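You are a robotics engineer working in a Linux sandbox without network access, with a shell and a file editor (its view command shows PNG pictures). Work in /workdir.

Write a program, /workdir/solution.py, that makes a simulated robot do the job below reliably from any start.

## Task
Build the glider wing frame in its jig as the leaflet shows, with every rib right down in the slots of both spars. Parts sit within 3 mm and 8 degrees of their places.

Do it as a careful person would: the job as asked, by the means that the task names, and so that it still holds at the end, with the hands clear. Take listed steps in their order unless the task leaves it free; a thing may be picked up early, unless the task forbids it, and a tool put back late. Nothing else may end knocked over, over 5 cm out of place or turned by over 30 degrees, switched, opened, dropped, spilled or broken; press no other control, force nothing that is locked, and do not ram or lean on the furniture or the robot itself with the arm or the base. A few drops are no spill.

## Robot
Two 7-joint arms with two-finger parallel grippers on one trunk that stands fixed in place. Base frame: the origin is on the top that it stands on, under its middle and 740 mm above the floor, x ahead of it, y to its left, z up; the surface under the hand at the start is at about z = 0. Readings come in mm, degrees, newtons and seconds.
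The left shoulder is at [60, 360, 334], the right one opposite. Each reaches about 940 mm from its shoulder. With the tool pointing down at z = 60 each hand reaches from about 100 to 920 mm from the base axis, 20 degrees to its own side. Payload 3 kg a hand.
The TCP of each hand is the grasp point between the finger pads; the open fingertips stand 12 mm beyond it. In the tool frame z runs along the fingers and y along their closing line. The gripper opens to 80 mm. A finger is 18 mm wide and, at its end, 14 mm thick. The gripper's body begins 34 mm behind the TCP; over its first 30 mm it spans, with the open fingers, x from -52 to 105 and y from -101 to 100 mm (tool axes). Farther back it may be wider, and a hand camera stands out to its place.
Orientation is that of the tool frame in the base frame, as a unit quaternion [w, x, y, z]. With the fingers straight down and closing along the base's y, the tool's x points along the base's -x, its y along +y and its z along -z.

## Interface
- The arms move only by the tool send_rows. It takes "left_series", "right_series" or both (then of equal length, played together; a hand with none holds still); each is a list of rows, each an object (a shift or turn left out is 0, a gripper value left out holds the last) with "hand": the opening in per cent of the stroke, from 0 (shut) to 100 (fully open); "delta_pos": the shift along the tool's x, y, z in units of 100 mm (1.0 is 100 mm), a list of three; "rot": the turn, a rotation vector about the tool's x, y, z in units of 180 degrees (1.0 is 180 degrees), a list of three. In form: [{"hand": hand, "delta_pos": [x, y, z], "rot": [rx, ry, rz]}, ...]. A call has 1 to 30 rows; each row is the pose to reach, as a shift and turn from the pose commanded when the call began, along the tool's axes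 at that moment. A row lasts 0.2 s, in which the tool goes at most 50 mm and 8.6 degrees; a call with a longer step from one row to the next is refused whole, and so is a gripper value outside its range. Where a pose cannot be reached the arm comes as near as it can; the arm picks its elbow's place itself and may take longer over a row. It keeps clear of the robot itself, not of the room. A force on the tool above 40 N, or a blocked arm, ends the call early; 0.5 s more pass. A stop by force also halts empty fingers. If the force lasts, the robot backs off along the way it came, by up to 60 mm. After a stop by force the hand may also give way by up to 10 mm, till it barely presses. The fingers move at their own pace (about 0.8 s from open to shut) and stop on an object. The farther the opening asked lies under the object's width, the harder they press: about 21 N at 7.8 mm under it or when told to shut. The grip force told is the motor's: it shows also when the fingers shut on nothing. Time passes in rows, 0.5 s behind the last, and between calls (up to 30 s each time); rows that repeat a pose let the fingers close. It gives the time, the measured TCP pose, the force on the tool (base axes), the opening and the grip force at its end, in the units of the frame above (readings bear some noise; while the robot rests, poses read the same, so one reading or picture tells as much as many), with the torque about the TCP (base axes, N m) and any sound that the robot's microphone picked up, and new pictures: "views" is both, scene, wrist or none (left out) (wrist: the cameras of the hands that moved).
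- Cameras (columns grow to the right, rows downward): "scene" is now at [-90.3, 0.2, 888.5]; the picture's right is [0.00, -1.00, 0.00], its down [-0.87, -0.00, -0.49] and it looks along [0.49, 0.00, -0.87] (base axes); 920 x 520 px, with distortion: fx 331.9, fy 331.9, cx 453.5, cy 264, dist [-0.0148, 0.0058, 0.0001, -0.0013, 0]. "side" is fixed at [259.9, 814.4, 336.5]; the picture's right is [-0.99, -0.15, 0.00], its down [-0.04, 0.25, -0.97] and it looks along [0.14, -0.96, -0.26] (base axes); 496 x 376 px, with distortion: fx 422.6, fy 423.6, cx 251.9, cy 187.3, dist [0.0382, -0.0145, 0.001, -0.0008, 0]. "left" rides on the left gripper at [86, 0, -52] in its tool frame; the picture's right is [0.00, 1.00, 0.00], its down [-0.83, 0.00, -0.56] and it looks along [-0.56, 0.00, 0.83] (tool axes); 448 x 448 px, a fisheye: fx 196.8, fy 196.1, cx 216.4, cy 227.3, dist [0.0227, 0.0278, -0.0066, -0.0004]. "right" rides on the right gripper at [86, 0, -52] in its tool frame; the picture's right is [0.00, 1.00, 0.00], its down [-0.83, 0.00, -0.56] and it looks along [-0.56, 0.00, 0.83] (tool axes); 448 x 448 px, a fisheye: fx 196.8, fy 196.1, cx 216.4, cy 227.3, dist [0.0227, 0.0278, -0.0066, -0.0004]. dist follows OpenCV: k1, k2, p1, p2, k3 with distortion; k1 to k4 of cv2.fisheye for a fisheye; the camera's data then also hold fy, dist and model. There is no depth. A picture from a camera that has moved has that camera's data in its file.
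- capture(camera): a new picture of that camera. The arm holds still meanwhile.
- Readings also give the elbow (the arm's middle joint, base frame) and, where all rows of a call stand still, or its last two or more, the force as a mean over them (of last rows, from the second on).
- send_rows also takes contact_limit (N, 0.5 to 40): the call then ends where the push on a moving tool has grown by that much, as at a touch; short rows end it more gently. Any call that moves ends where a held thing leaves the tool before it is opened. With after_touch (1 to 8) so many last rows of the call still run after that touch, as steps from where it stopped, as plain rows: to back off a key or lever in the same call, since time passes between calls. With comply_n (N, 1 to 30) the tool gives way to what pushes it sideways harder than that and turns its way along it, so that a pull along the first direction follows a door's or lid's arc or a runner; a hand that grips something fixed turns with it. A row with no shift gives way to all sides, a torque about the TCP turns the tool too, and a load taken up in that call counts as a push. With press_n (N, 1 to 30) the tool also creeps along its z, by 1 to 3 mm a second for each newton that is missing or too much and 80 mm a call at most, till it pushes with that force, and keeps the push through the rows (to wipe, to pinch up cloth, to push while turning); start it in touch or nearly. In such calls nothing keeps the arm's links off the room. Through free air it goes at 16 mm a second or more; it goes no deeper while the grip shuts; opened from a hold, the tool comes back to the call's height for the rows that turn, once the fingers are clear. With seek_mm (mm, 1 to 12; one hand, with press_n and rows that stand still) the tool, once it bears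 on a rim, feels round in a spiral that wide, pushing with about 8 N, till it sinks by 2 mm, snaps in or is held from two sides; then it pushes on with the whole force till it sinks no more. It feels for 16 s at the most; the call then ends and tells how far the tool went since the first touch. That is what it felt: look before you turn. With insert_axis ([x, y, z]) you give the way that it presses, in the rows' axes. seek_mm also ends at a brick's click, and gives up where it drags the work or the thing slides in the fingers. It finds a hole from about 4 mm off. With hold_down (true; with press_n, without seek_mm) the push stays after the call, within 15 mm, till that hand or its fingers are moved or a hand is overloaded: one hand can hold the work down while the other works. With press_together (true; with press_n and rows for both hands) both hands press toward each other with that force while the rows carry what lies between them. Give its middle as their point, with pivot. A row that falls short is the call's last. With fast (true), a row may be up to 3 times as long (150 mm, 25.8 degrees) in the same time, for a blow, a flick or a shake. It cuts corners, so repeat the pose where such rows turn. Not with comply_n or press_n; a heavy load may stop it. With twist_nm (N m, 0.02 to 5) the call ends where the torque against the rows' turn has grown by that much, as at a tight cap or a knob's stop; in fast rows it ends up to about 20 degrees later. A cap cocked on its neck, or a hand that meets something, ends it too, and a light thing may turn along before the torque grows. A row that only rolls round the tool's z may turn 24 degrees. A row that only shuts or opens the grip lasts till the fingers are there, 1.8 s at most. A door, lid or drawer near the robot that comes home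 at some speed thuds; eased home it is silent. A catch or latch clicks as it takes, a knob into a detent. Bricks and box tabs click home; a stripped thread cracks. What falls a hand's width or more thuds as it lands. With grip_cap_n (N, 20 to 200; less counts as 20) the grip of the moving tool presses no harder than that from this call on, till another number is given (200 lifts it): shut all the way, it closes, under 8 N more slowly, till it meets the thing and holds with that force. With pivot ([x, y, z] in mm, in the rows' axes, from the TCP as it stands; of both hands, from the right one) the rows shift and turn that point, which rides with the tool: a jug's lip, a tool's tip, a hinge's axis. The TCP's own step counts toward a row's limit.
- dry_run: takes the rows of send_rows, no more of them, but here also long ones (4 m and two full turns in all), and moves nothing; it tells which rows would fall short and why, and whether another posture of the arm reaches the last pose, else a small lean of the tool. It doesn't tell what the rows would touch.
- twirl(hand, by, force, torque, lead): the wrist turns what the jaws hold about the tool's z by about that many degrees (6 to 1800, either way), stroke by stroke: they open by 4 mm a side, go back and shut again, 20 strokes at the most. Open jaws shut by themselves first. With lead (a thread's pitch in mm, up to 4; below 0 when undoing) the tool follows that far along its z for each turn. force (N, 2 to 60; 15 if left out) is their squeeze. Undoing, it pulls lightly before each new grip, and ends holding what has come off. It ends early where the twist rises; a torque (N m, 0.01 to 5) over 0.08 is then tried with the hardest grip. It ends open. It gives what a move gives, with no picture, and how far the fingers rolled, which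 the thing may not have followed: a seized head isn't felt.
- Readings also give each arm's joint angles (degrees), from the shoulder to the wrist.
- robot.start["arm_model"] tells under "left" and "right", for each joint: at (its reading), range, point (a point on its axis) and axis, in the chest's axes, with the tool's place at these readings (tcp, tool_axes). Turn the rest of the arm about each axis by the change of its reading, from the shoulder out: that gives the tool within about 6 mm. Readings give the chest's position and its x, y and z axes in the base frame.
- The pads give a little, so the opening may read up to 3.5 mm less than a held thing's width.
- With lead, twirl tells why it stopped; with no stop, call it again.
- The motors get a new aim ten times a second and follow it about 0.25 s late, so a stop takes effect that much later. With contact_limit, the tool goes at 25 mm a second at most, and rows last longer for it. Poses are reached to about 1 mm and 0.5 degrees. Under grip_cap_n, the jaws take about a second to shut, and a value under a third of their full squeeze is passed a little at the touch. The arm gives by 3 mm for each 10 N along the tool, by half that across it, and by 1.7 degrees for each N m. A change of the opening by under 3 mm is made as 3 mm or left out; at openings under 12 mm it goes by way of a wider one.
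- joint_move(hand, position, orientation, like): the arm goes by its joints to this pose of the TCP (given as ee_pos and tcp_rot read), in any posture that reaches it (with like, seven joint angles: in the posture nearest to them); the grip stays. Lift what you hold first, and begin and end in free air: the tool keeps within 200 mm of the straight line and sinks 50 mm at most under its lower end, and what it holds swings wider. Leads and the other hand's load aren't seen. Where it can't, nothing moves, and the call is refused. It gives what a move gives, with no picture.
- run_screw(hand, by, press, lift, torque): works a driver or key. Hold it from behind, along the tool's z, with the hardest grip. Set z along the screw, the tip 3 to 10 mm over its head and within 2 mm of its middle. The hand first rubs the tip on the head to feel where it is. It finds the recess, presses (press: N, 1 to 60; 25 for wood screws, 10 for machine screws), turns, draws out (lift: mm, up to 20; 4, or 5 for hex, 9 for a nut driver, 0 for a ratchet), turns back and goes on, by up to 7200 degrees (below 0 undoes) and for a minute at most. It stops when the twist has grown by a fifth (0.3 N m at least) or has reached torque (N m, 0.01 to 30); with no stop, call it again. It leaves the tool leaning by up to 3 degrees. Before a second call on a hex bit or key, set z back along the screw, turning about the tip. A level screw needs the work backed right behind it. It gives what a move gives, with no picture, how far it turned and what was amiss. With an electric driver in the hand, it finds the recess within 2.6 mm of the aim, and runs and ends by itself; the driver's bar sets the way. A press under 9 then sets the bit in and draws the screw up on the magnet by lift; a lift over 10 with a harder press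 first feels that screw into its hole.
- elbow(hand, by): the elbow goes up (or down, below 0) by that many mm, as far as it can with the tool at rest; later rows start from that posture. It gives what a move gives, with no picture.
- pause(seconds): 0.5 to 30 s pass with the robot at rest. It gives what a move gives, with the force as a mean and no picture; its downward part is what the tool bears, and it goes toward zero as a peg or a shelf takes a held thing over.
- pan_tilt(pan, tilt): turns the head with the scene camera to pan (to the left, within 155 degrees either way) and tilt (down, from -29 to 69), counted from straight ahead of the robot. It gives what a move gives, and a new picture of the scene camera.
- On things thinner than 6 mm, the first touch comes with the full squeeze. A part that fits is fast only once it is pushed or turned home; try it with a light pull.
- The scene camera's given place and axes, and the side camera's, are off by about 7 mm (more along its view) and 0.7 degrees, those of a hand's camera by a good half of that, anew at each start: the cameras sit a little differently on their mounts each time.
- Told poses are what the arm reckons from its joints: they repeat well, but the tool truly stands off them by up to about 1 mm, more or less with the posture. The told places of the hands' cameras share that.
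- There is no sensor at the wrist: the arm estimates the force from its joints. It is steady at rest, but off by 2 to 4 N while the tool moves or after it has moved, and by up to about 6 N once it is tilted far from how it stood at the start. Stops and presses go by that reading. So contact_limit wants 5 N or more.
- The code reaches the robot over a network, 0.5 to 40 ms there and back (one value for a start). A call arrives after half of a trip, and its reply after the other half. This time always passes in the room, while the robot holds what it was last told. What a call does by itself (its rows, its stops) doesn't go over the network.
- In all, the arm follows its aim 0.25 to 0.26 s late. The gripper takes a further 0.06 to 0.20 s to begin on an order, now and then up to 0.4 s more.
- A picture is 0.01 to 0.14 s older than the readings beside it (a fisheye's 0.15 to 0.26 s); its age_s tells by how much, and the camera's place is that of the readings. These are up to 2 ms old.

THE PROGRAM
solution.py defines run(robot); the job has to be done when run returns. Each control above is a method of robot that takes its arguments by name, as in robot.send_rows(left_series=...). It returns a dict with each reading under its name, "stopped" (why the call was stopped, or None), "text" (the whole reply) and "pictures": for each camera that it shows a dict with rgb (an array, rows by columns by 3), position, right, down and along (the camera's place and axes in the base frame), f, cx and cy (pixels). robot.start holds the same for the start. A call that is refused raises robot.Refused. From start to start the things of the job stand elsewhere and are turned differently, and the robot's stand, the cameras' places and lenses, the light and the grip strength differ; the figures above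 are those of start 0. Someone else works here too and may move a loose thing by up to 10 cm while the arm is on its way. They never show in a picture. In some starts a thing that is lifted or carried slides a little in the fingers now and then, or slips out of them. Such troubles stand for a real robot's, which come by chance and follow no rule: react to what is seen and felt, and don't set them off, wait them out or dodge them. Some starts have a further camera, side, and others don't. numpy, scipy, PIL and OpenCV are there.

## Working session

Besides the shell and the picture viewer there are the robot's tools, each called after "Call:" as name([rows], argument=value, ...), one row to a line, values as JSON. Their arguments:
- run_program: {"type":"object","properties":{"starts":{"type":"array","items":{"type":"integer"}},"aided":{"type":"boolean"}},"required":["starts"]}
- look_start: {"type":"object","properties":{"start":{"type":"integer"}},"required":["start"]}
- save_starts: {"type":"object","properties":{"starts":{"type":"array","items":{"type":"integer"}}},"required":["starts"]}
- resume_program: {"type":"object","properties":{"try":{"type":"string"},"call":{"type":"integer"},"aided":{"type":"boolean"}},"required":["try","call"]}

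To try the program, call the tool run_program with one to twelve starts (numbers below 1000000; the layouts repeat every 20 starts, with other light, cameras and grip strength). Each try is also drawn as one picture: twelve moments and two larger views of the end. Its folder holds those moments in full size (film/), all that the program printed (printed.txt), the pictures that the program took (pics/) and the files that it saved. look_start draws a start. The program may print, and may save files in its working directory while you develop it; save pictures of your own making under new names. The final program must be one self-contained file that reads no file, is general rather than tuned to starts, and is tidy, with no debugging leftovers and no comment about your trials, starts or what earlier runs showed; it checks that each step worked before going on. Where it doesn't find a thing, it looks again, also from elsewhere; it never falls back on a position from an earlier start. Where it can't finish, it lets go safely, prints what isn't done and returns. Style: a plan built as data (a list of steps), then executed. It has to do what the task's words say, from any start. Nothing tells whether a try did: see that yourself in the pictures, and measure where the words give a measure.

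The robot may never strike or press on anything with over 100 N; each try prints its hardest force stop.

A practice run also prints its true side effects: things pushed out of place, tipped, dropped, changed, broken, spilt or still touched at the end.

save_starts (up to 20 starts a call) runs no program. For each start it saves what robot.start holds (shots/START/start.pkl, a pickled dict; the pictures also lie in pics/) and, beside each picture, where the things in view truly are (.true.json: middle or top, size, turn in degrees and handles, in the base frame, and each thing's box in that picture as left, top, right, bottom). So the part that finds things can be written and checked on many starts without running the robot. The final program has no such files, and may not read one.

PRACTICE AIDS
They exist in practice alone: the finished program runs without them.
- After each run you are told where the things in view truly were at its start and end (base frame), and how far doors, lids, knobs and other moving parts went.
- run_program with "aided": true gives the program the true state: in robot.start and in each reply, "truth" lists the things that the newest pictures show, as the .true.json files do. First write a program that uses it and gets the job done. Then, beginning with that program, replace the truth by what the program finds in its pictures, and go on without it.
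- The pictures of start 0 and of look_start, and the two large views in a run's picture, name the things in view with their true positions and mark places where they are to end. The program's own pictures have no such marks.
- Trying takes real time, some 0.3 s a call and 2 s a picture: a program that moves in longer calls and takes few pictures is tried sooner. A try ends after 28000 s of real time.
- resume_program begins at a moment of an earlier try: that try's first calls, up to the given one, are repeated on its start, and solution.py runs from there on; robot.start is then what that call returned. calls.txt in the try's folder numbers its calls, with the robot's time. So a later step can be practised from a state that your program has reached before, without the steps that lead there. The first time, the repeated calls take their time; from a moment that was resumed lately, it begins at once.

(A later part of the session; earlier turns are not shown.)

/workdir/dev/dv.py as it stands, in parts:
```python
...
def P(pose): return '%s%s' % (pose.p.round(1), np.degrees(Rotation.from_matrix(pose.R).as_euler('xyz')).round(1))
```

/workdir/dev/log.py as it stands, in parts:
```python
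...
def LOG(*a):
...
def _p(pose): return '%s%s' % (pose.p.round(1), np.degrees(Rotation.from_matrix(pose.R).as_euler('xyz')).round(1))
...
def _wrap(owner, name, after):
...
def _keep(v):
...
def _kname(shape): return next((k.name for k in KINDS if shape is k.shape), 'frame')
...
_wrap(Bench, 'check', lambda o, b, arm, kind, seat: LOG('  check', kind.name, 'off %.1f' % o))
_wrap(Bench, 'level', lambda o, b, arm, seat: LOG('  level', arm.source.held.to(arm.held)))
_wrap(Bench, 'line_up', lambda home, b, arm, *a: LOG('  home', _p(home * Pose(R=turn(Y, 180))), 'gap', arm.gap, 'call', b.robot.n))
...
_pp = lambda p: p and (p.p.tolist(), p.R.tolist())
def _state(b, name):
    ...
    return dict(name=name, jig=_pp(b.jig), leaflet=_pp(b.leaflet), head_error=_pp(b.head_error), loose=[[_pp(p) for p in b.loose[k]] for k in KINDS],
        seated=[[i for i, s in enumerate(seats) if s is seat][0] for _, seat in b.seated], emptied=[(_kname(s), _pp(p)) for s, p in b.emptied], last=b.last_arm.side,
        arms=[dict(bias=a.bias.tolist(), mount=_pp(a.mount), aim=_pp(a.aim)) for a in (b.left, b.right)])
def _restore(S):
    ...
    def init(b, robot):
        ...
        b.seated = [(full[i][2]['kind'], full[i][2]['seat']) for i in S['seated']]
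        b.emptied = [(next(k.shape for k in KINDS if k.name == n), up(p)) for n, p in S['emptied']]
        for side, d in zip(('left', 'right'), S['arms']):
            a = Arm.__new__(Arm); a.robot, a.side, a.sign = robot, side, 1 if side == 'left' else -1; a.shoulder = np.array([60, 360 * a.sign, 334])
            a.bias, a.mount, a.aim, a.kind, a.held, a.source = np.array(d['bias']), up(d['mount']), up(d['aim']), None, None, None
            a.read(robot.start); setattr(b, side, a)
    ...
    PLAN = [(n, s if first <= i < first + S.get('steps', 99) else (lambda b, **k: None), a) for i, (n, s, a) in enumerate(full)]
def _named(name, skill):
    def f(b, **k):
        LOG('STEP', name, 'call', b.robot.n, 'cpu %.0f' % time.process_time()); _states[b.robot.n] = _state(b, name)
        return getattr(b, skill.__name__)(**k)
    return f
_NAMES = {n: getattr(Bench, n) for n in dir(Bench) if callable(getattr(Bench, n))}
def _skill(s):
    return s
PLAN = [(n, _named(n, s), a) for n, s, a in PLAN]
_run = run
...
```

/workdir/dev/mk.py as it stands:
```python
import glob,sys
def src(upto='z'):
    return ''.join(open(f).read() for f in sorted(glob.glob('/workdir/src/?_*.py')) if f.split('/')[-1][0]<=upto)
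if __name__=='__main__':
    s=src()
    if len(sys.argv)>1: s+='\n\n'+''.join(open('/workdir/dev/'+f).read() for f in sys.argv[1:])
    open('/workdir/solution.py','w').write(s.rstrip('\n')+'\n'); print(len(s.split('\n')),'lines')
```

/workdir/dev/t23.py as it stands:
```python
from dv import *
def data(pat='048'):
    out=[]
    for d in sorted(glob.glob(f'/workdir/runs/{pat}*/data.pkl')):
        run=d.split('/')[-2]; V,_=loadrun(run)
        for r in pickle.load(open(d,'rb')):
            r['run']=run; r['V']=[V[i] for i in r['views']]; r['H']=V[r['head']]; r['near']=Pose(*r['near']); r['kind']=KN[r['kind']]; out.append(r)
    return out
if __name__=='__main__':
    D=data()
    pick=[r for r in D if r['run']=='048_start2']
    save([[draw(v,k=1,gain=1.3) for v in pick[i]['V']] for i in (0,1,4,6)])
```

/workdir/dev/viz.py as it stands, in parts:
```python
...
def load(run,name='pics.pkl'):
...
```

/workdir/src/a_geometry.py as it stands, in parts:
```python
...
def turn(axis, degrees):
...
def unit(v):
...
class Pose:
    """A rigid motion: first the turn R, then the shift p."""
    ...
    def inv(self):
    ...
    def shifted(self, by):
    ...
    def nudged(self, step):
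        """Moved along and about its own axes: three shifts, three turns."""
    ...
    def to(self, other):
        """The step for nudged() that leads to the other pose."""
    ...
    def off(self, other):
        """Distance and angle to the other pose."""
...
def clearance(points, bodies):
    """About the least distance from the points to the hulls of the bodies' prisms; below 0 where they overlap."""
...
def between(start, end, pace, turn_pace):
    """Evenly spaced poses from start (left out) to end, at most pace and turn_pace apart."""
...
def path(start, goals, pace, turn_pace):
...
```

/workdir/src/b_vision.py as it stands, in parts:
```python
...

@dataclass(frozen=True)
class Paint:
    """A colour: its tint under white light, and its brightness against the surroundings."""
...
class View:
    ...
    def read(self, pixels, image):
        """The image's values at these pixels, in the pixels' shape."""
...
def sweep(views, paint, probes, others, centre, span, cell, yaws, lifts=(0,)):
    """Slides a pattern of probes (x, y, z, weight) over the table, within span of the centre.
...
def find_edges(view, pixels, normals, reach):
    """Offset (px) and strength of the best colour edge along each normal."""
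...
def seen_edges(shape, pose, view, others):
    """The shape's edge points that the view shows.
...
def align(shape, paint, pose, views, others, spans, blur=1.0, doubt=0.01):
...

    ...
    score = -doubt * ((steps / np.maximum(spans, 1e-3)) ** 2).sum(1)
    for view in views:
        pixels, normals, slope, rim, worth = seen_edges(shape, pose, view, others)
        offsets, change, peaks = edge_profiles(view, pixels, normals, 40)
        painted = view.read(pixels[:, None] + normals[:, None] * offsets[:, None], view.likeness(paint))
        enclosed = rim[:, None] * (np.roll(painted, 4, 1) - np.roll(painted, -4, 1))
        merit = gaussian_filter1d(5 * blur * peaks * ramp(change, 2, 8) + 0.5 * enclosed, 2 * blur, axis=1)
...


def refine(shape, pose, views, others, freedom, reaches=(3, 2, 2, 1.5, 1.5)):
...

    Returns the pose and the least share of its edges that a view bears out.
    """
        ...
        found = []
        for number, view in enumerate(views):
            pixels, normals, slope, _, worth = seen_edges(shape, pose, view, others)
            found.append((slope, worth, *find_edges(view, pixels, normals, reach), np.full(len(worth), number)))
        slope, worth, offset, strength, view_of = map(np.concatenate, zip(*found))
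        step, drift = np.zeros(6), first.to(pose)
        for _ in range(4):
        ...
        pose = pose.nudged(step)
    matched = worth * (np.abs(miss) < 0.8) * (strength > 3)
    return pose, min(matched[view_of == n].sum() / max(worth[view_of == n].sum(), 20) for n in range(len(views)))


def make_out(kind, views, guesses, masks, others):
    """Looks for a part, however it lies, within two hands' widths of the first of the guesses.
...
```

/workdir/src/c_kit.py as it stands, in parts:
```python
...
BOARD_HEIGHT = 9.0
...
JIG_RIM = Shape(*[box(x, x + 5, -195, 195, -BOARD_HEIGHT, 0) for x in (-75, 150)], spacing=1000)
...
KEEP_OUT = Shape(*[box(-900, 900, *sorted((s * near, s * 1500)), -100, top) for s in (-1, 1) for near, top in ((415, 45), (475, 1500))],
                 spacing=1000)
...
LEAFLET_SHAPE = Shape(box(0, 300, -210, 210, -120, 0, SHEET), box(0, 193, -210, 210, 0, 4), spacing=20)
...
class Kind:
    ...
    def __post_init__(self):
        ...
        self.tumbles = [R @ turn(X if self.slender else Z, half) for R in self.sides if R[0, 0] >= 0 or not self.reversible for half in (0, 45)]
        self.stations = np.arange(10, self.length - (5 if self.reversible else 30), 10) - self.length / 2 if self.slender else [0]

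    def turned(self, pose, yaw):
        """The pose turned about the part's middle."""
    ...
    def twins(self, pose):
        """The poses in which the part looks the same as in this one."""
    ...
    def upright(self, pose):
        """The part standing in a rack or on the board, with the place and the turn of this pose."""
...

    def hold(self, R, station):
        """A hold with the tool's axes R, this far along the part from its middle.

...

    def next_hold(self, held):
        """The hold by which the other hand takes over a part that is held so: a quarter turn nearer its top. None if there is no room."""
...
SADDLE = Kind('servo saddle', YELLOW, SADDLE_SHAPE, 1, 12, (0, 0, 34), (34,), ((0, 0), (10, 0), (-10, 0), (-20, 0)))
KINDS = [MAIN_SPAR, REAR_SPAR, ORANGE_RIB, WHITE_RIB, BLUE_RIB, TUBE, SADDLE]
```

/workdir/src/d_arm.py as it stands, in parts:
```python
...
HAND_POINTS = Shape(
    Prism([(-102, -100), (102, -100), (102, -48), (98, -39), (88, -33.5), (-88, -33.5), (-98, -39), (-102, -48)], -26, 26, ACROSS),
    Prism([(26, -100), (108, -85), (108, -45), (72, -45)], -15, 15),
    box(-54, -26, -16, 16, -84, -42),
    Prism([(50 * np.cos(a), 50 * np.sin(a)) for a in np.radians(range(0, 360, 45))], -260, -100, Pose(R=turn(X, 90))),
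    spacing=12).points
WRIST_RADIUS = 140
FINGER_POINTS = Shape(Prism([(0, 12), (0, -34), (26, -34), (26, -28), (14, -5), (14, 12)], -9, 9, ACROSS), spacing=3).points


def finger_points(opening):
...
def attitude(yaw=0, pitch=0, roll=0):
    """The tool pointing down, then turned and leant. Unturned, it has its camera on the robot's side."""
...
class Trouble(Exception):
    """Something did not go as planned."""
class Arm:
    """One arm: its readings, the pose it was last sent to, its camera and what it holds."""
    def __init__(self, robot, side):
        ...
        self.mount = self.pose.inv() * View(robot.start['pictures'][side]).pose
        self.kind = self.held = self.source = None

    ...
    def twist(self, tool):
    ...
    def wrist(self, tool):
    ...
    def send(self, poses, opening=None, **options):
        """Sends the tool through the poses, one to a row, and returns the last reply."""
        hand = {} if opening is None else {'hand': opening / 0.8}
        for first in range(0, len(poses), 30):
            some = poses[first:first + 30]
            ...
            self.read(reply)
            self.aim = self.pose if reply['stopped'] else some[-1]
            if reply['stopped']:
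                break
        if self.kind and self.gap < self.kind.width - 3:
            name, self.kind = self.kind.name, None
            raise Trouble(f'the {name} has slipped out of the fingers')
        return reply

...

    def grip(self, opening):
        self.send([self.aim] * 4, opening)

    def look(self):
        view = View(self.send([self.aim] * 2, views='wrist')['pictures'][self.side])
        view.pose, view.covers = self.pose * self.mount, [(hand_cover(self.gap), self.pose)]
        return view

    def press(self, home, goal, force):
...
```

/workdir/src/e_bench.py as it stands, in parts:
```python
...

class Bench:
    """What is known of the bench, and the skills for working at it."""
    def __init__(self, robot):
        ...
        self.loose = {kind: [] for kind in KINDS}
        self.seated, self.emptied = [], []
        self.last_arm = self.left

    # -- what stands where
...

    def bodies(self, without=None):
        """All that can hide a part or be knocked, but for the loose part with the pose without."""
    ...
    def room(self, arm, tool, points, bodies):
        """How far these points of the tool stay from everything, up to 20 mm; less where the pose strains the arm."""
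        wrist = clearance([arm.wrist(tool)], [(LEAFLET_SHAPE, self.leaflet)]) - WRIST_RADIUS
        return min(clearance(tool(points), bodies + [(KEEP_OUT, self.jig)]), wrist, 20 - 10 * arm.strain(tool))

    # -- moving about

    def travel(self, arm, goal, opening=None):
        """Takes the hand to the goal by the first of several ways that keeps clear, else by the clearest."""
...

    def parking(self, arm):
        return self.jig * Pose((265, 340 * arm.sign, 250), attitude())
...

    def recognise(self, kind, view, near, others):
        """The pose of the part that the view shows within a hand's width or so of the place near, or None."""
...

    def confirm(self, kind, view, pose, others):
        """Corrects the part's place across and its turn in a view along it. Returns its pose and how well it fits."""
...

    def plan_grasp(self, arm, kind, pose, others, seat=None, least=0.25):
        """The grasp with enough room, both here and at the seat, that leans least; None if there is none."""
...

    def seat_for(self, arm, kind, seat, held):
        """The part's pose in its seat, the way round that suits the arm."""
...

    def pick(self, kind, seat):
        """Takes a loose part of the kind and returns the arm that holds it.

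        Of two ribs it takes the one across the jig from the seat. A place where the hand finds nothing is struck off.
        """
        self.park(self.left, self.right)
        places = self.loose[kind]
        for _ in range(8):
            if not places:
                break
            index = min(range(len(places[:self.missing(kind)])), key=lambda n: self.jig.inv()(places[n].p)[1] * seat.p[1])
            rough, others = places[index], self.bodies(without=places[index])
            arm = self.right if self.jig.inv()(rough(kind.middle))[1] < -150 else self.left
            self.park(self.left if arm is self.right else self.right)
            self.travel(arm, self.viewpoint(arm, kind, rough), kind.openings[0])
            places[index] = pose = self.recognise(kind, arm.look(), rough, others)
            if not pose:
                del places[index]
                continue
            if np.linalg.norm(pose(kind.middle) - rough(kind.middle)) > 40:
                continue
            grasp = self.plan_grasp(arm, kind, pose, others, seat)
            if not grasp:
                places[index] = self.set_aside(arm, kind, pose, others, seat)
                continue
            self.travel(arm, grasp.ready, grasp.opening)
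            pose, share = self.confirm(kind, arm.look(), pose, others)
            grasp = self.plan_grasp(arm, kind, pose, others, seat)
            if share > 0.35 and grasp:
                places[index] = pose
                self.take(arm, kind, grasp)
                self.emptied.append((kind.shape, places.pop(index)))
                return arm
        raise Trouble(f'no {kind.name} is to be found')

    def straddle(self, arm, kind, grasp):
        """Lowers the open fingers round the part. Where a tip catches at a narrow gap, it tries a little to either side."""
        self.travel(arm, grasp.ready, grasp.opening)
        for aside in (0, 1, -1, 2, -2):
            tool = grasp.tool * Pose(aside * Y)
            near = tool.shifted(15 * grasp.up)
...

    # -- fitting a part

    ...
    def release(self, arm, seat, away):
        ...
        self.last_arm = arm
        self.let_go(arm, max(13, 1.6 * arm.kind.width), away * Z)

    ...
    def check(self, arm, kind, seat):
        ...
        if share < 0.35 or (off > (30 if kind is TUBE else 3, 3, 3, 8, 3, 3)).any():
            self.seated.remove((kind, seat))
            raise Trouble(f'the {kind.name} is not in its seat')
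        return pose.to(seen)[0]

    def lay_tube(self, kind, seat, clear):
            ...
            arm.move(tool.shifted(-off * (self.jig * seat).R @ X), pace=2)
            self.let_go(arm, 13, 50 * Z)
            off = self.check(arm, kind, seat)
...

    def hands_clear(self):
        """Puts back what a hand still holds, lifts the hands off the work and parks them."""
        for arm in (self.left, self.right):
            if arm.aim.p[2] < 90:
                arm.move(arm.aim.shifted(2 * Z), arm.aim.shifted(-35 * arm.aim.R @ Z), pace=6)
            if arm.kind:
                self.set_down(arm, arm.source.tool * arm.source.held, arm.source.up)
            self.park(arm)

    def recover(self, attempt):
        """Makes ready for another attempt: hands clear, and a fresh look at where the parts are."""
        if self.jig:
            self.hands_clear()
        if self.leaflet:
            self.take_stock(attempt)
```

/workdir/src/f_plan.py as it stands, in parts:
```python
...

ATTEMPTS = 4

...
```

```bash
cd /workdir && python - <<'E'
def sub(f, a, b, n=1):
    s=open(f).read(); assert s.count(a)>=1, (f,a); assert n==0 or s.count(a)==n, (f,a,s.count(a)); open(f,'w').write(s.replace(a,b))
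def cut(f, a, b, new):
    s=open(f).read(); i=s.index(a); j=s.index(b,i); open(f,'w').write(s[:i]+new+s[j:])

V='src/b_vision.py'
sub(V,"Returns the pose and the least share of its edges that a view bears out.","Returns the pose and the share of its edges that the views bear out.")
sub(V,'''        for number, view in enumerate(views):
            pixels, normals, slope, _, worth = seen_edges(shape, pose, view, others)
            found.append((slope, worth, *find_edges(view, pixels, normals, reach), np.full(len(worth), number)))
        slope, worth, offset, strength, view_of = map(np.concatenate, zip(*found))
''','''        for view in views:
            pixels, normals, slope, _, worth = seen_edges(shape, pose, view, others)
            found.append((slope, worth, *find_edges(view, pixels, normals, reach)))
        slope, worth, offset, strength = map(np.concatenate, zip(*found))
''')
sub(V,'''    matched = worth * (np.abs(miss) < 0.8) * (strength > 3)
    return pose, min(matched[view_of == n].sum() / max(worth[view_of == n].sum(), 20) for n in range(len(views)))
''','''    return pose, worth[(np.abs(miss) < 0.8) & (strength > 3)].sum() / max(worth.sum(), 20 * len(views))
''')

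A='src/d_arm.py'
sub(A,"self.kind = self.held = self.source = None","self.kind = self.held = self.dropped = None")
sub(A,'''        hand = {} if opening is None else {'hand': opening / 0.8}
''','''        hand, way = {} if opening is None else {'hand': opening / 0.8}, [self.aim] + poses
''')
sub(A,'''            self.aim = self.pose if reply['stopped'] else some[-1]
''','''            self.aim = self.pose if reply['stopped'] or 'press_n' in options else some[-1]
''')
sub(A,'''        if self.kind and self.gap < self.kind.width - 3:
            name, self.kind = self.kind.name, None
            raise Trouble(f'the {name} has slipped out of the fingers')
''','''        if self.kind and self.gap < 2:
            row = np.argmin([self.pose.off(pose)[0] for pose in way])
            self.dropped, self.kind = (self.kind, way[max(row - ROWS_TO_STOP, 0)] * self.held), None
            raise Trouble(f'the {self.dropped[0].name} has slipped out of the fingers')
''')
sub(A,"WRIST_RADIUS = 140\n","WRIST_RADIUS = 140\nROWS_TO_STOP = 3\n")
sub(A,'''    def grip(self, opening):
        self.send([self.aim] * 4, opening)
''','''    def grip(self, opening):
        self.send([self.aim] * 4, opening)

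    def let_go(self, opening, away):
        self.kind = None
        self.grip(opening)
        self.move(self.aim.shifted(2 * unit(away)), self.aim.shifted(away), pace=15)
''')

B='src/e_bench.py'
cut(B,"@dataclass\nclass Grasp","class Bench:",'''MEETING = np.array([380, 0, 145])   # where the hands pass a part from one to the other
SPARE_PLACES = [Pose((x, side * y, -BOARD_HEIGHT), turn(Z, yaw)) for x, y in ((95, 218), (345, 300), (345, 260), (345, 340), (290, 300))
                for side in (1, -1) for yaw in (0, 180, 90, -90, 45, -45)]
DRAGS = np.array([way * np.array(shift) for shift in ((0, 25, 0), (60, 0, 0), (100, 0, 0), (0, 60, 0), (140, 0, 0)) for way in (1, -1)])


@dataclass
class Grasp:
    """How to take a part: the tool's pose, the part's pose in the tool, and the fingers' gap when open and when shut, give or take play."""
    tool: Pose
    held: Pose
    opening: float
    width: float
    play: float = 1.5

    @property
    def up(self):
        return unit(Z - self.tool.R[2, 1] * self.tool.R[:, 1])

    @property
    def ready(self):
        return self.tool.shifted(45 * self.up)


''')
sub(B,'''        self.seated, self.emptied = [], []
        self.last_arm = self.left
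''','''        self.seated = []
        self.astray = False     # whether the part in work, the first loose one of its kind, may lie anyhow
        self.tried = []         # poses of the tool in which it did not get that part
        self.origin = Pose()    # where that part was last lifted
        self.last_arm = self.left
''')
sub(B,'''    def bodies(self, without=None):''','''    def mislay(self, kind, pose):
        """Notes that the part in work has come to lie somewhere about this pose."""
        self.loose[kind].insert(0, kind.upright(pose))
        self.astray = True

    def bodies(self, without=None):''')
sub(B,'''        wrist = clearance([arm.wrist(tool)], [(LEAFLET_SHAPE, self.leaflet)]) - WRIST_RADIUS
        return min(clearance(tool(points), bodies + [(KEEP_OUT, self.jig)]), wrist, 20 - 10 * arm.strain(tool))
''','''        wrist, points = clearance([arm.wrist(tool)], [(LEAFLET_SHAPE, self.leaflet)]) - WRIST_RADIUS, tool(points)
        return min(clearance(points, bodies + [(KEEP_OUT, self.jig)]), points[:, 2].min(), wrist, 20 - 10 * arm.strain(tool))
''')
cut(B,'''    def travel(self, arm, goal''','''    def parking(self''','''    def arms_for(self, kind, pose):
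        """Both arms, first the one that is better placed for the part."""
        return (self.right, self.left) if self.jig.inv()(pose(kind.middle))[1] < -150 else (self.left, self.right)

    def other(self, arm):
        return self.left if arm is self.right else self.right

    def alone(self, arm):
        """The arm, once the other one is out of its way."""
        self.park(self.other(arm))
        return arm

    def travel(self, arm, goal, opening=None):
        """Takes the hand to the goal by the first of several ways that keeps clear, else by the clearest."""
        def ways():
            yield [goal]
            for height in (120, 300) if arm.kind else (120,):
                first, last = (pose.shifted(max(0, height - pose.p[2]) * Z) for pose in (start, goal))
                yield [first, last, goal]
                enter, leave = (pose.shifted((175 - self.jig.inv()(pose.p)[0]) * self.jig.R @ X) for pose in (first, last))
                halfway = Pose((enter.p + leave.p) / 2, attitude())
                halfway.R = attitude(arm.sign * ((arm.twist(start) + arm.twist(goal)) / 2 - arm.twist(halfway)))
                yield [first, enter, halfway, leave, last, goal]

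        start, bodies = arm.aim, self.bodies()
        points = np.r_[HAND_POINTS, finger_points(max(arm.gap, opening or 0))[::5]]
        if arm.kind:
            points = np.r_[points, arm.held(arm.kind.shape.points[::3])]
        enough = min(self.room(arm, pose, points, bodies) for pose in (start, goal)) - 1
        best = (-np.inf, None)
        for way in ways():
            room = min(self.room(arm, pose, points, bodies) for pose in path(start, way, 25, 15))
            best = max(best, (room, way), key=lambda option: option[0])
            if room >= enough:
                break
        arm.cruise(best[1], 32 if arm.kind else 48, opening)

''')
cut(B,'''    def recognise(self''','''    def confirm(self''','''    def look_at(self, kind, pose, views=()):
        """A view of the upright part in this pose, from another side than the views."""
        arm = self.alone(self.arms_for(kind, pose)[0])
        self.travel(arm, self.viewpoint(arm, kind, pose, views), kind.openings[0])
        return arm.look()

    def recognise(self, kind, near, others):
        """The pose of a part that stands upright within a hand's width or so of the pose near, or None."""
        for _ in range(3):
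            view, yaws = self.look_at(kind, near), np.arange(0, 180 if kind.reversible else 360, 1.0)
            peaks = [peak for lift in (0, 8)
                     for _, peak in sweep([view], kind.paint, kind.pattern, self.lookalikes(), near(kind.middle), 170, 2, yaws, (lift,))[:2]]
            turns = (0, 90) if kind is SADDLE else (0,) if kind.reversible else (0, 180)
            fits = [self.match(kind, kind.turned(start, yaw), [view], others) for start in [near] + peaks for yaw in turns]
            pose, share = max(fits, key=lambda fit: fit[1])
            if share < 0.5:
                return None
            if kind.apart(pose, near) < 40:
                return pose
            near = pose

    def locate(self, kind, near, others):
        """The pose of a part that lies anyhow within two hands' widths of the pose near, or None."""
        alike = [body for body in others if body[0] is kind.shape]
        masks = [(JIG_RIM, self.jig), (LEAFLET_SHAPE, self.leaflet)] + alike
        best, views = (near, 0), []
        for again in range(4):
            aim = kind.upright(best[0])
            for _ in range(2):
                views.append(self.look_at(kind, aim, views))
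            fits = [(pose, score) for pose, score in make_out(kind, views, [best[0], self.origin], masks, others)
                    if all(kind.apart(pose, other) > 6 for _, other in alike)]
            pose, score = fits[0] if fits else (near, 0)
            if again and score > 0.5 and kind.apart(pose, best[0]) < 40:
                return kind.squared(pose)
            best = max(best, (pose, score), key=lambda fit: fit[1])
            views = views if kind.apart(best[0], aim) < 50 and len(views) < 4 else []

''')
cut(B,'''    def plan_grasp(self''','''    def seat_for(self''','''    def untried(self, tool):
        return not any(np.linalg.norm(tool.p - other.p) < 20 and abs(tool.R[:, 1] @ other.R[:, 1]) > 0.9 for other in self.tried)

    def plan_grasp(self, arm, kind, pose, others, seat, least=0.25):
        """The grasp of an upright part with enough room, both here and at the seat, that leans least; None if there is none."""
        if (np.abs(pose.R[2] - Z) > (0.2, 0.09, 1)).any():
            return None
        options = []
        for way, (rank, (pitch, roll)) in itertools.product(kind.twins(pose), enumerate(kind.leans)):
            held, slope = Pose(kind.grip, attitude(0, pitch)).inv(), np.degrees(np.arcsin(-way.R[2, 0]))
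            tipped = Pose(way.p + kind.width / 2 * abs(np.sin(np.radians(roll))) * Z, turn(Z, way.yaw) @ turn(Y, slope) @ turn(X, roll))
            tool = tipped * held.inv()
            hand = min(self.room(arm, at, HAND_POINTS, others) for at in (tool, tool.shifted(45 * tipped.R @ Z)))
            if seat:
                hand = min(hand, self.room(arm, self.seat_for(arm, kind, seat, held) * held.inv(), HAND_POINTS, self.fixed()))
            for opening, aside in itertools.product(kind.openings, (0, 1, -1)):
                grasp = Grasp(tool * Pose(aside * Y), held, opening, kind.width)
                tips = grasp.tool(finger_points(opening))
                fingers = min(clearance(tips, others + [(kind.shape, pose)]), tips[:, 2].min())
                options.append((min(hand / 10, fingers / 2.5, 1) - 0.005 * rank - 0.05 * abs(aside) - 1e-4 * abs(arm.twist(tool)), grasp))
        merit, grasp = max(options, key=lambda option: option[0])
        return grasp if merit > least and self.untried(grasp.tool) else None

''')
cut(B,'''    def pick(self''','''    # -- fitting a part''','''    def pick(self, kind, seat):
        """Takes a loose part of the kind, ready to go into the seat, and returns the arm that holds it.

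        Of two ribs it takes the one across the jig from the seat. A place where the hand finds nothing is struck off.
        """
        self.park(self.left, self.right)
        places = self.loose[kind]
        for _ in range(8):
            if not places:
                break
            if not self.astray:
                first = min(places[:self.missing(kind)], key=lambda place: self.jig.inv()(place.p)[1] * seat.p[1])
                places.sort(key=lambda place: place is not first)
            others = self.bodies(without=places[0])
            places[0] = pose = not self.astray and self.recognise(kind, places[0], others) or self.locate(kind, places[0], others)
            was_astray, self.astray = self.astray, bool(pose)
            if not pose:
                del places[0]
                if was_astray:
                    break
                continue
            arm, grasp = next(((arm, grasp) for arm in self.arms_for(kind, pose)
                               if (grasp := self.plan_grasp(arm, kind, pose, others, seat))), (None, None))
            if not grasp:
                self.bring_up(kind, pose, others, seat)
                continue
            self.travel(self.alone(arm), grasp.ready, grasp.opening)
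            pose, share = self.confirm(kind, arm.look(), pose, others)
            if share > 0.35 or was_astray:
                self.take(arm, kind, share > 0.35 and self.plan_grasp(arm, kind, pose, others, seat) or grasp)
                return arm
        raise Trouble(f'no {kind.name} is to be found')

    def clasp(self, arm, kind, grasp):
        """Lowers the open fingers round the part and closes them. Where a tip catches at a narrow gap, it tries a little to either side."""
        self.travel(arm, grasp.ready, grasp.opening)
        for aside in (0, 1, -1, 2, -2):
            tool = grasp.tool * Pose(aside * Y)
            near = tool.shifted(15 * grasp.up)
            arm.send(between(arm.aim, near, 10, 8) + between(near, tool, 5, 8), contact_limit=12)
            short = arm.pose.off(tool)[0]
            if not 3 < short < 10:
                break
        if short > 3:
            raise Trouble(f'the fingers meet something at the {kind.name}')
        arm.grip(0)
        if not -3 < arm.gap - grasp.width < grasp.play:
            arm.grip(grasp.opening)
            raise Trouble(f'the fingers have missed the {kind.name}')
        slip = grasp.held.to(arm.pose.inv() * grasp.tool * grasp.held)
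        arm.kind, arm.held = kind, grasp.held.nudged(slip * (1, 0, 1, 0, 1, 0))

    def take(self, arm, kind, grasp):
        """Grips the first loose part of the kind and lifts it."""
        self.tried.append(grasp.tool)
        self.clasp(arm, kind, grasp)
        self.origin, self.astray, self.tried = self.loose[kind].pop(0), False, []
        arm.move(arm.aim.shifted(15 * grasp.up), pace=5)
        arm.move(grasp.ready, pace=15)

    # -- standing a part up again

    def makeshift_grasps(self, kind, pose):
        """Ways to take a part as it lies, each with what it costs. From each of them the hands can work round to the part's top."""
        for side, pitch, station in itertools.product(kind.sides, (0, 15, -15, -25, 45), kind.stations):
            axes = pose.R @ side
            if axes[2, 2] < 0.5:
                continue
            tips, width = kind.hold(side @ attitude(0, pitch), station)
            if kind.needs_turning(tips.inv()) and not kind.next_hold(tips.inv()):
                continue
            roll = np.degrees(np.arctan2(axes[2, 1], axes[2, 2]))
            skews = {(round(-share * roll / 5) * 5, 0) for share in (0, 0.5, 1)} | {(0, yaw) for yaw in (15, -15, 28, -28) if not kind.slender}
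            for (roll, yaw), depth in itertools.product(skews, (11, 6)):
                sink = width / 2 * abs(np.sin(np.radians(roll)))
                deeper = Pose((depth + sink - 12) * Z)
                tool = Pose(pose(tips.p), axes @ turn(X, roll) @ turn(Z, yaw) @ attitude(0, pitch)) * deeper
                from_top, tilt = np.degrees(np.arccos(np.clip((-tips.R[2, 2], -tool.R[2, 2]), -1, 1)))
                cost = 3 * min(from_top, 90) + 2 * tilt + abs(station) + 3 * abs(roll + yaw) - 15 * depth
                if sink < 6 and abs(roll) <= 35 and self.untried(tool):
                    yield cost / 1000, Grasp(tool, (tips * deeper).inv(), 0, width, 3 + abs(yaw) / 2)

    def improvise(self, kind, pose, others):
        """The arm and the makeshift grasp that do best for room and cost; None if none has room."""
        best, close = (-np.inf, None), [body for body in others if clearance(pose(kind.shape.points[::5]), [body]) < 60]
        for cost, grasp in sorted(self.makeshift_grasps(kind, pose), key=lambda option: option[0]):
            if 1 - cost < best[0]:
                break
            rooms = {}
            for opening in np.minimum(grasp.width + np.array((10, 7, 16, 24)), 80):
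                tips = grasp.tool.shifted(4 * grasp.up)(finger_points(opening))
                rooms[opening] = min(clearance(tips, close + [(kind.shape, pose)]), tips[:, 2].min(), 3)
            grasp.opening = max(rooms, key=rooms.get)
            for arm in (self.left, self.right) if rooms[grasp.opening] > 1.5 else ():
                hand = min(self.room(arm, at, HAND_POINTS, others) for at in (grasp.tool, grasp.ready))
                merit = min(hand / 12, rooms[grasp.opening] / 3) - cost - 5e-4 * abs(arm.twist(grasp.tool) + 40)
                if hand > 5 and merit > best[0]:
                    best = (merit, (arm, grasp))
        return best[1]

    def bring_up(self, kind, pose, others, seat):
        """Does something toward having the part stand upright with room around it."""
        choice = len(self.tried) % 4 < 3 and self.improvise(kind, pose, others)
        if not choice:
            return self.drag(kind, pose, others)
        arm, grasp = choice
        self.take(self.alone(arm), kind, grasp)
        while kind.needs_turning(arm.held):
            arm = self.hand_over(arm)
        self.put_aside(arm, seat)

    def hand_over(self, giver):
        """Passes the held part to the other hand, which takes it a quarter turn nearer its top. Returns that hand's arm."""
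        kind, taker = giver.kind, self.other(giver)
        tips, width = kind.next_hold(giver.held)
        first, second = giver.held.inv(), tips * Pose(-Z)
        along, up = np.sign(first.R[0, 0]) * X, -unit(unit(first.R[:, 2] * (0, 1, 1)) + second.R[:, 2])
        R = turn(Z, 90 * giver.sign) @ np.array([along, np.cross(up, along), up])
        self.travel(giver, Pose(MEETING - R @ (first.p + second.p) / 2, R) * first)
        self.clasp(taker, kind, Grasp(giver.pose * giver.held * second, second.inv(), width + 24, width, 3))
        giver.let_go(giver.gap + 20, -60 * giver.aim.R @ Z)
        return self.alone(taker)

    def put_aside(self, arm, seat=None):
        """Sets the held part down, as upright as the hand allows, in a free place from which it can be taken to the seat."""
        def resting(pitch):
            part = Pose(R=attitude(0, pitch)) * arm.held
            return part.shifted(-part(kind.middle) * (1, 1, 0) - part(kind.shape.points)[:, 2].min() * Z)

        def suits(place):
            return (clearance(place(kind.shape.points[::3]), others) > 15 and self.room(arm, place * arm.held.inv(), HAND_POINTS, others) > 5
                    and any(self.plan_grasp(taker, kind, kind.upright(place), others, seat, 0.9) for taker in (self.left, self.right)))

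        kind, others = arm.kind, self.bodies()
        rests = [part for part in map(resting, range(-30, 46)) if (part * arm.held.inv())(HAND_POINTS)[:, 2].min() > 6]
        rest = min(rests, key=lambda part: part(kind.middle)[2] - 40 * part.R[2, 2], default=resting(0))
        place = next(filter(suits, (self.jig * spare * rest for spare in SPARE_PLACES)), None)
        if not place:
            raise Trouble(f'there is no room to set the {kind.name} down')
        home = place * arm.held.inv()
        self.travel(arm, home.shifted(45 * Z))
        arm.send(path(arm.aim, [home.shifted(20 * Z)], 10, 8) + between(home.shifted(20 * Z), home.shifted(-4 * Z), 2, 8), contact_limit=8)
        self.mislay(kind, place)
        arm.let_go(min(arm.gap + 16, 80), 45 * Z)

    def drag(self, kind, pose, others):
        """Slides a part that cannot be gripped, under the closed fingertips, to where it can."""
        frame, points = kind.upright(pose), pose(kind.shape.points)
        middle = points[np.abs(kind.shape.points[:, 0] - kind.middle[0]) < 20]
        top = middle[middle[:, 2] > middle[:, 2].max() - 2].mean(0)
        for shift in DRAGS @ frame.R.T:
            options = []
            for arm, yaw, pitch, aside in itertools.product((self.left, self.right), range(0, 360, 90), (0, -10, -20, -28, 20), (0, 6, -6)):
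                tool = Pose(top + aside * frame.R @ Y, attitude(frame.yaw + yaw, pitch)) * Pose((9 * np.sign(pitch), 0, -12))
                ends = (tool, tool.shifted(shift))
                fingers = min(clearance(at.shifted(2 * Z)(finger_points(0)), others) for at in ends)
                if fingers > 1.5 and self.untried(ends[1]):
                    hand = min(self.room(arm, at, HAND_POINTS, others) for at in ends)
                    options.append((min(hand, 10) - 0.05 * abs(pitch) - 0.2 * abs(aside) - 0.005 * abs(arm.twist(tool)), arm, tool))
            merit, arm, tool = max(options, key=lambda option: option[0], default=(0, None, None))
            if merit > 2 and clearance(points + shift + 3 * Z, others) > 0 and self.improvise(kind, pose.shifted(shift), others):
                self.tried.append(tool.shifted(shift))
                self.travel(self.alone(arm), tool.shifted(45 * Z), 0)
                arm.send(path(arm.aim, [tool.shifted(12 * Z)], 10, 8) + between(tool.shifted(12 * Z), tool.shifted(-4 * Z), 2, 8), contact_limit=6)
                arm.send(between(arm.aim, arm.aim.shifted(shift), 5, 8), press_n=8)
                self.loose[kind][0] = pose.shifted(shift)
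                return arm.move(arm.aim.shifted(45 * Z), pace=15)
        self.tried = []
        raise Trouble(f'there is no room to take the {kind.name}')

''')
sub(B,"self.let_go(arm, max(13, 1.6 * arm.kind.width), away * Z)","arm.let_go(max(13, 1.6 * arm.kind.width), away * Z)")
sub(B,"self.let_go(arm, 13, 50 * Z)","arm.let_go(13, 50 * Z)")
sub(B,'''            self.seated.remove((kind, seat))
''','''            self.seated.remove((kind, seat))
            self.mislay(kind, seen)
''')
s=open(B).read(); i=s.index("    def hands_clear(self)")
open(B,'w').write(s[:i]+'''    def hands_clear(self):
        """Lifts the hands off the work, sets down what one of them still holds, and parks them."""
        for arm in sorted((self.left, self.right), key=lambda arm: bool(arm.kind)):
            if arm.aim.p[2] < 90 or arm.aim.off(self.other(arm).aim)[0] < 150:
                arm.move(arm.aim.shifted(2 * Z), arm.aim.shifted(-35 * arm.aim.R @ Z), pace=6)
            if arm.kind:
                self.put_aside(arm)
            self.park(arm)

    def recover(self, attempt):
        """Makes ready for another attempt: hands clear and, unless a part is known to have gone astray, a fresh look at where the parts are."""
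        for arm in (self.left, self.right):
            if arm.dropped:
                self.mislay(*arm.dropped)
                arm.dropped = None
        if self.jig:
            self.hands_clear()
        if self.leaflet and not self.astray:
            self.take_stock(attempt)
''')

K='src/c_kit.py'
sub(K,'''    def hold(self, R, station):''','''    def apart(self, pose, other):
        """How far apart, seen from above, the part's middles are in two poses."""
        return np.linalg.norm((pose(self.middle) - other(self.middle))[:2])

    def squared(self, pose):
        """The pose itself, but for a square part, of which any face may be taken for the top."""
        R = pose.R @ turn(X, -np.degrees(np.arctan2(pose.R[2, 1], pose.R[2, 2])))
        return Pose(pose(self.middle) - R @ self.middle, R) if self.middle[2] == self.width / 2 else pose

    def needs_turning(self, held):
        """Whether one hand alone cannot stand up a part that is held so."""
        return self.slender and held.R[2, 2] > -0.5

    def hold(self, R, station):''')
sub(K,"np.arange(10, self.length - (5 if self.reversible else 30), 10) - self.length / 2","np.arange(10, self.length - (5 if self.reversible else 30), 16) - self.length / 2")
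sub('src/f_plan.py','ATTEMPTS = 4','ATTEMPTS = 12')
E
cat > dev/t26.py <<'E'
from t23 import *
import time,os
class R0:
    pass
def bench(S):
    b=Bench.__new__(Bench); up=lambda t:t and Pose(*t)
    b.jig,b.leaflet=up(S['jig']),up(S['leaflet']); b.loose={k:[up(p) for p in l] for k,l in zip(KINDS,S['loose'])}
    b.seated=[(PLAN[i][2]['kind'],PLAN[i][2]['seat']) for i in S['seated']]; b.tried=[]; b.astray=True; b.origin=Pose()
    for side,d in zip(('left','right'),S['arms']):
        a=Arm.__new__(Arm); a.side,a.sign=side,1 if side=='left' else -1; a.shoulder=np.array([60,360*a.sign,334]); a.mount=up(d['mount']); a.kind=None; a.gap=20; setattr(b,side,a)
    return b
def G(g): return '%s open %.0f w %.1f held %s'%(P(g.tool*Pose(R=turn(Y,180))),g.opening,g.width,P(g.held.inv()*Pose(R=turn(Y,180))))
if __name__=='__main__':
    D=data(); poses=pickle.load(open('poses048.pkl','rb')); sel=[int(a) for a in sys.argv[1:]]
    for i,r in enumerate(D):
        if sel and i not in sel: continue
        b=bench(r['state']); k=r['kind']; p=k.squared(Pose(*poses[i])); t0=time.time(); others=b.bodies()
        n=[a.side for a in (b.left,b.right) if b.plan_grasp(a,k,p,others,None)]
        c=b.improvise(k,p,others)
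        print(i,k.name,P(p),'normal',n,'|',c and (c[0].side,G(c[1])),'%.1fs'%(time.time()-t0),flush=True)
E
cd dev && timeout 570 python t26.py
```

```text
0 blue rib [339.  290.2   7.8][-0.4  0.2 -0.2] normal ['left', 'right'] | ('right', '[365.1 290.3  33.6][  0.4  -0.2 179.8] open 16 w 6.0 held [26.   0.  25.9][  0.  -0. 180.]') 0.1s
1 blue rib [316.4 -50.9  20.7][79.5  5.9 12. ] normal [] | ('right', '[281.  -70.3  29.8][ -0.5 -19.1  12.2] open 47 w 23.0 held [-39.4   3.   11.8][-90.   0.  25.]') 0.2s
2 carbon tube [448.7 -52.9   9.7][ 0.   0.  89.7] normal ['left', 'right'] | ('left', '[448.7 -52.9  18.7][  0.   -0.  -90.3] open 18 w 8.0 held [0. 0. 9.][  0.  -0. 180.]') 0.4s
3 servo saddle [ 627.9 -320.    -0.7][ 0.5 -1.3 96.8] normal ['right'] | ('right', '[ 628.5 -323.4   18.9][  0.5 -16.3  96.7] open 50 w 40.0 held [-3.   0.  19.8][  0. -15.   0.]') 0.2s
4 blue rib [334.6 226.1   7.7][-0.1 -0.2  0.2] normal ['left', 'right'] | ('left', '[360.5 226.2  33.7][-0.1 -0.2  0.2] open 16 w 6.0 held [26.   0.  25.9][ 0. -0.  0.]') 0.1s
5 blue rib [ 344.7 -354.3    8.3][-0.3 -0.  -0.4] normal ['right'] | ('right', '[ 386.7 -354.4   33.1][-0.3 -0.  -0.4] open 16 w 6.0 held [42.   0.  24.7][ 0. -0.  0.]') 0.1s
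6 carbon tube [277.5 -54.2  28.4][ 0.   0.5 89.9] normal ['left', 'right'] | ('right', '[277.5 -54.1  42.4][ 0.   0.5 89.9] open 18 w 8.0 held [-0.  0. 14.][ 0. -0.  0.]') 0.5s
7 servo saddle [ 443.3 -260.4    0.5][   1.     0.3 -179.3] normal ['left', 'right'] | ('right', '[ 443.2 -260.1   18.5][-1.  -0.3  0.7] open 50 w 40.0 held [ 0.  0. 18.][  0.  -0. 180.]') 0.1s
8 rear spar [ 418.3 -105.4    2.5][88.4  0.1 90.2] normal [] | None 0.2s
9 main spar [ 508.  -105.2   13.8][66.3 -0.7 85. ] normal [] | ('right', '[ 499.8 -265.3   23.7][-23.7  -0.7  85. ] open 44 w 20.0 held [-160.     8.5   10. ][-90.   0.   0.]') 1.2s
10 orange rib [337.  200.4  15.3][-96.2   1.5   4.7] normal [] | None 0.1s
11 orange rib [ 336.  -449.8    7.9][-0.1 -0.   0.3] normal ['right'] | ('right', '[ 382.  -449.6   36.2][-0.1 -0.   0.3] open 16 w 6.0 held [46.   0.  28.3][ 0. -0.  0.]') 0.1s
12 white rib [339.5 156.9  18.1][-106.5    2.     4. ] normal [] | ('right', '[374.4 173.4  18.3][   1.5   -2.  -176. ] open 43 w 27.4 held [36.  -5.5 13.7][ -90.    0. -180.]') 0.3s
13 white rib [ 301.2 -149.3   12.3][89.9  0.   6.5] normal [] | ('left', '[ 338.6 -158.8   21.3][   0.1   -0.  -173.5] open 37 w 27.4 held [36.   9.  13.7][ 90.   0. 180.]') 0.1s
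14 blue rib [ 302.6 -140.8   11.8][-90.2  -0.1   0.5] normal [] | ('left', '[ 344.5 -128.5   20.9][   0.2    0.1 -179.5] open 34 w 23.7 held [42.  -9.  11.9][ -90.    0. -180.]') 0.0s
15 carbon tube [ 449.6 -103.9   10.5][ 0.   0.1 89.9] normal ['left', 'right'] | ('left', '[ 449.5 -151.9   19.5][  0.   -0.1 -90.1] open 15 w 8.0 held [-48.   0.   9.][  0.  -0. 180.]') 0.4s
16 servo saddle [ 405.7 -233.1    9.4][-1.   0.2 72.8] normal ['left', 'right'] | ('left', '[ 405.4 -232.9   27.4][   1.    -0.2 -107.2] open 50 w 40.0 held [ 0.  0. 18.][  0.  -0. 180.]') 0.1s
17 blue rib [335.8 289.9   7.8][-0.1  0.  -0.4] normal ['left', 'right'] | ('right', '[361.8 289.8  33.6][  0.1  -0.  179.6] open 16 w 6.0 held [26.   0.  25.9][  0.  -0. 180.]') 0.1s
18 blue rib [ 328.3 -265.2   -0.3][ 0.6 -0.3 -1.2] normal ['left', 'right'] | ('right', '[ 370.2 -266.3   24.6][ 0.6 -0.3 -1.2] open 16 w 6.0 held [42.   0.  24.7][ 0. -0.  0.]') 0.1s
19 carbon tube [448.1 -55.1   9.3][ 0.   0.1 89.4] normal ['left', 'right'] | ('left', '[448.1 -55.1  18.3][ -0.   -0.1 -90.6] open 18 w 8.0 held [0. 0. 9.][  0.  -0. 180.]') 0.4s
20 white rib [336.3 196.5  15.6][2.5 3.3 1.8] normal ['left', 'right'] | ('left', '[373.9 196.5  41.6][2.5 3.3 1.8] open 16 w 6.0 held [36.   0.  28.2][ 0. -0.  0.]') 0.1s
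21 white rib [ 342.7 -276.    17.1][118.3   0.4 168. ] normal [] | None 0.1s
22 blue rib [342.1 161.8   3.4][67.1  0.1 -0.2] normal [] | None 0.1s
23 blue rib [ 332.6 -285.8    0.1][ 0.1 -0.1 -0.3] normal ['left', 'right'] | ('right', '[ 374.6 -286.1   24.9][ 0.1 -0.1 -0.3] open 16 w 6.0 held [42.   0.  24.7][ 0. -0.  0.]') 0.1s
24 carbon tube [449.  -54.8   9.6][-0.   0.  90.2] normal ['left', 'right'] | ('left', '[449.  -54.8  18.6][  0.   -0.  -89.8] open 18 w 8.0 held [0. 0. 9.][  0.  -0. 180.]') 0.4s
25 servo saddle [ 522.6 -330.7   -1. ][ 0.3 -1.1 93.2] normal ['right'] | ('right', '[ 522.7 -331.1   17. ][1.1 0.3 3.2] open 62 w 52.0 held [ 0.  0. 18.][  0.  -0. -90.]') 0.1s
26 rear spar [316.9 -54.2   9. ][ -0.6  -0.  -89.8] normal ['left', 'right'] | ('right', '[317.  -54.2  24. ][ 0.6  0.  90.2] open 15 w 5.0 held [ 0.  0. 15.][  0.  -0. 180.]') 0.4s
27 main spar [522.  -54.6  11.2][ 27.8  -0.  -89.8] normal [] | ('left', '[509.8 -54.6  34.2][ 27.8  -0.  -89.8] open 15 w 5.0 held [-0.  0. 26.][ 0. -0.  0.]') 0.4s
28 orange rib [335.  244.6   8.4][-0.  -0.1  0.5] normal ['left', 'right'] | ('left', '[380.9 245.   36.8][-0.  -0.1  0.5] open 16 w 6.0 held [46.   0.  28.3][ 0. -0.  0.]') 0.1s
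29 orange rib [ 333.9 -400.4    7.9][-0.4  0.  -0.1] normal ['right'] | ('right', '[ 379.9 -400.3   36.2][-0.4  0.  -0.1] open 16 w 6.0 held [46.   0.  28.3][ 0. -0.  0.]') 0.1s
30 white rib [335.4 199.5   8. ][ 0.3 -0.1  0.6] normal ['left', 'right'] | ('left', '[371.3 199.8  36.3][ 0.3 -0.1  0.6] open 16 w 6.0 held [36.   0.  28.2][ 0. -0.  0.]') 0.1s
31 blue rib [337.4 289.1   8.6][-15.8  -0.3   0.2] normal [] | ('right', '[347.2 296.5  34.7][   0.8    0.3 -179.8] open 22 w 6.0 held [10.   0.  27.1][  0.  -0. 180.]') 0.3s
32 blue rib [ 335.9 -354.6    8.1][-0.2 -0.  -0.1] normal ['right'] | ('right', '[ 377.9 -354.5   32.9][-0.2 -0.  -0.1] open 16 w 6.0 held [42.   0.  24.7][ 0. -0.  0.]') 0.1s
33 carbon tube [449.1 -55.8  10. ][ 0.  -0.  90.1] normal ['left', 'right'] | ('right', '[449.    8.2  19. ][ 0.  -0.  90.1] open 15 w 8.0 held [64.  0.  9.][ 0. -0.  0.]') 0.4s
34 servo saddle [ 611.1 -389.     0. ][-0.7  0.7  2.5] normal ['right'] | ('right', '[ 611.3 -388.8   18. ][ -0.7  -0.7 -87.5] open 62 w 52.0 held [ 0.  0. 18.][  0.  -0. -90.]') 0.1s
```

```bash
cd /workdir && python - <<'E'
def sub(f, a, b, n=1):
    s=open(f).read(); assert s.count(a)>=1, (f,a); assert n==0 or s.count(a)==n, (f,a,s.count(a)); open(f,'w').write(s.replace(a,b))
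L='dev/log.py'
sub(L,"_wrap(Bench, 'level', lambda o, b, arm, seat: LOG('  level', arm.source.held.to(arm.held)))","""_wrap(Bench, 'level', lambda o, b, arm, seat: LOG('  level', _p(arm.held.inv() * Pose(R=turn(Y, 180)))))
def _G_(g): return '%s open %.0f w %.1f held %s' % (_p(g.tool * Pose(R=turn(Y, 180))), g.opening, g.width, _p(g.held.inv() * Pose(R=turn(Y, 180))))
def _true(b, kind, pose):
    T = [t for t in b.robot.known if kind.name.split()[-1] in t['name']]
    t = T and min(T, key=lambda t: np.linalg.norm(np.array(t['centre']) - pose(kind.middle)))
    return t and (t['centre'], t['yaw'], t['tilt'])
_wrap(globals(), 'make_out', lambda o, kind, views, *a: LOG('    make_out v', [_keep(v) for v in views], [(round(s, 2), p(kind.middle).round().tolist(), round(np.degrees(np.arccos(p.R[2, 2].clip(-1, 1))))) for p, s in o]))
_wrap(Bench, 'locate', lambda p, b, kind, near, *a: LOG('  LOCATE', kind.name, 'near', near(kind.middle).round(), p and (p(kind.middle).round(1), _p(p), 'true', _true(b, kind, p)), 'call', b.robot.n))
_wrap(Bench, 'improvise', lambda c, b, kind, pose, *a: LOG('    improvise', pose(kind.middle).round(), c and (c[0].side, _G_(c[1]))))
_wrap(Bench, 'hand_over', lambda a, b, g: LOG('  HANDED to', a.side, 'gap', a.gap, 'call', b.robot.n))
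_wrap(Bench, 'put_aside', lambda o, b, arm, *a: LOG('  ASIDE', _p(arm.pose * arm.held), 'call', b.robot.n))
_wrap(Bench, 'drag', lambda o, b, kind, pose, *a: LOG('  DRAGGED to', b.loose[kind][0](kind.middle).round(), _p(b.tried[-1] * Pose(R=turn(Y, 180))), 'call', b.robot.n))""")
sub(L,"emptied=[(_kname(s), _pp(p)) for s, p in b.emptied], ","astray=b.astray, origin=_pp(b.origin), tried=[_pp(p) for p in b.tried], ")
sub(L,"        b.emptied = [(next(k.shape for k in KINDS if k.name == n), up(p)) for n, p in S['emptied']]\n","        b.astray, b.origin, b.tried = S.get('astray', False), up(S.get('origin')) or Pose(), [up(p) for p in S.get('tried', [])]\n")
sub(L,"a.kind, a.held, a.source =","a.kind, a.held, a.dropped =")
sub(L,"""def _named(name, skill):
    def f(b, **k):
        LOG('STEP', name,""","""def _named(name, skill):
    def f(b, **k):
        b.step = name; LOG('STEP', name,""")
sub(L,"""_NAMES = {n: getattr(Bench, n) for n in dir(Bench) if callable(getattr(Bench, n))}
def _skill(s):
    return s
""","")
E
cat > dev/o_drop.py <<'E'

import random
_P, _ROLL = 0.7, 0.5
_send = Arm.send; _count = [None]; _done = set(); _rnd = [None]
def _send2(arm, poses, opening=None, **k):
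    if arm.kind and _count[0] is not None:
        if len(poses) >= _count[0] and 'contact_limit' not in k:
            n, _count[0] = _count[0], None
            kind, arm.kind = arm.kind, None
            way = [arm.aim] + (poses + poses[-1:] * 3)[:min(n + 2, 30)]
            if _rnd[0].random() < _ROLL and way[n].p[2] > 60:
                roll = _rnd[0].choice([-1, 1]) * 5
                if arm.room_ok(way[-1] * Pose(R=turn(X, 3 * roll))): way = [p * Pose(R=turn(X, roll * np.clip(i - n + 3, 0, min(i, 3)))) for i, p in enumerate(way)]
                way = [way[0]] + path(way[0], way[1:], 49, 8.5)
                n = len(way) - 3
            rows = [{'delta_pos': (s[:3] / 100).tolist(), 'rot': (s[3:] / 180).tolist(), **({'hand': min(100, (arm.gap + 8) / .8)} if i >= n - 1 else {})} for i, s in enumerate(map(arm.aim.to, way[1:31]))]
            arm.read(arm.robot.send_rows(**{arm.side + '_series': rows}, **k)); arm.aim = arm.pose
            arm.dropped = (kind, way[max(n - 1, 0)] * arm.held)
            raise Trouble('dropped on purpose')
        _count[0] = max(1, _count[0] - len(poses))
    return _send(arm, poses, opening, **k)
Arm.send = _send2
_take = Bench.take
def _take2(b, arm, kind, grasp):
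    Arm.room_ok = lambda a, tool: b.room(a, tool, HAND_POINTS, b.bodies()) > 10
    if b.step not in _done and not b.astray_before:
        _done.add(b.step); _rnd[0] = random.Random(repr(b.jig.p) + b.step)
        if _rnd[0].random() < _P: _count[0] = _rnd[0].choice([4, 5, 6, 7, 8, 9, 10, 11, 12, 13, 14, 15, 16, 18])
    _take(b, arm, kind, grasp)
Bench.take = _take2
_pick = Bench.pick
def _pick2(b, kind, seat):
    b.astray_before = b.astray; return _pick(b, kind, seat)
Bench.pick = _pick2
_line = Bench.line_up
def _line2(b, *a):
    out = _line(b, *a); _count[0] = None; return out
Bench.line_up = _line2
_level = Bench.level
def _level2(b, *a):
    out = _level(b, *a); _count[0] = None; return out
Bench.level = _level2
E
python dev/mk.py log.py o_drop.py && python -c "import ast;ast.parse(open('/workdir/solution.py').read())" && python -m pyflakes solution.py 2>/dev/null | head
```

```text
1737 lines
```

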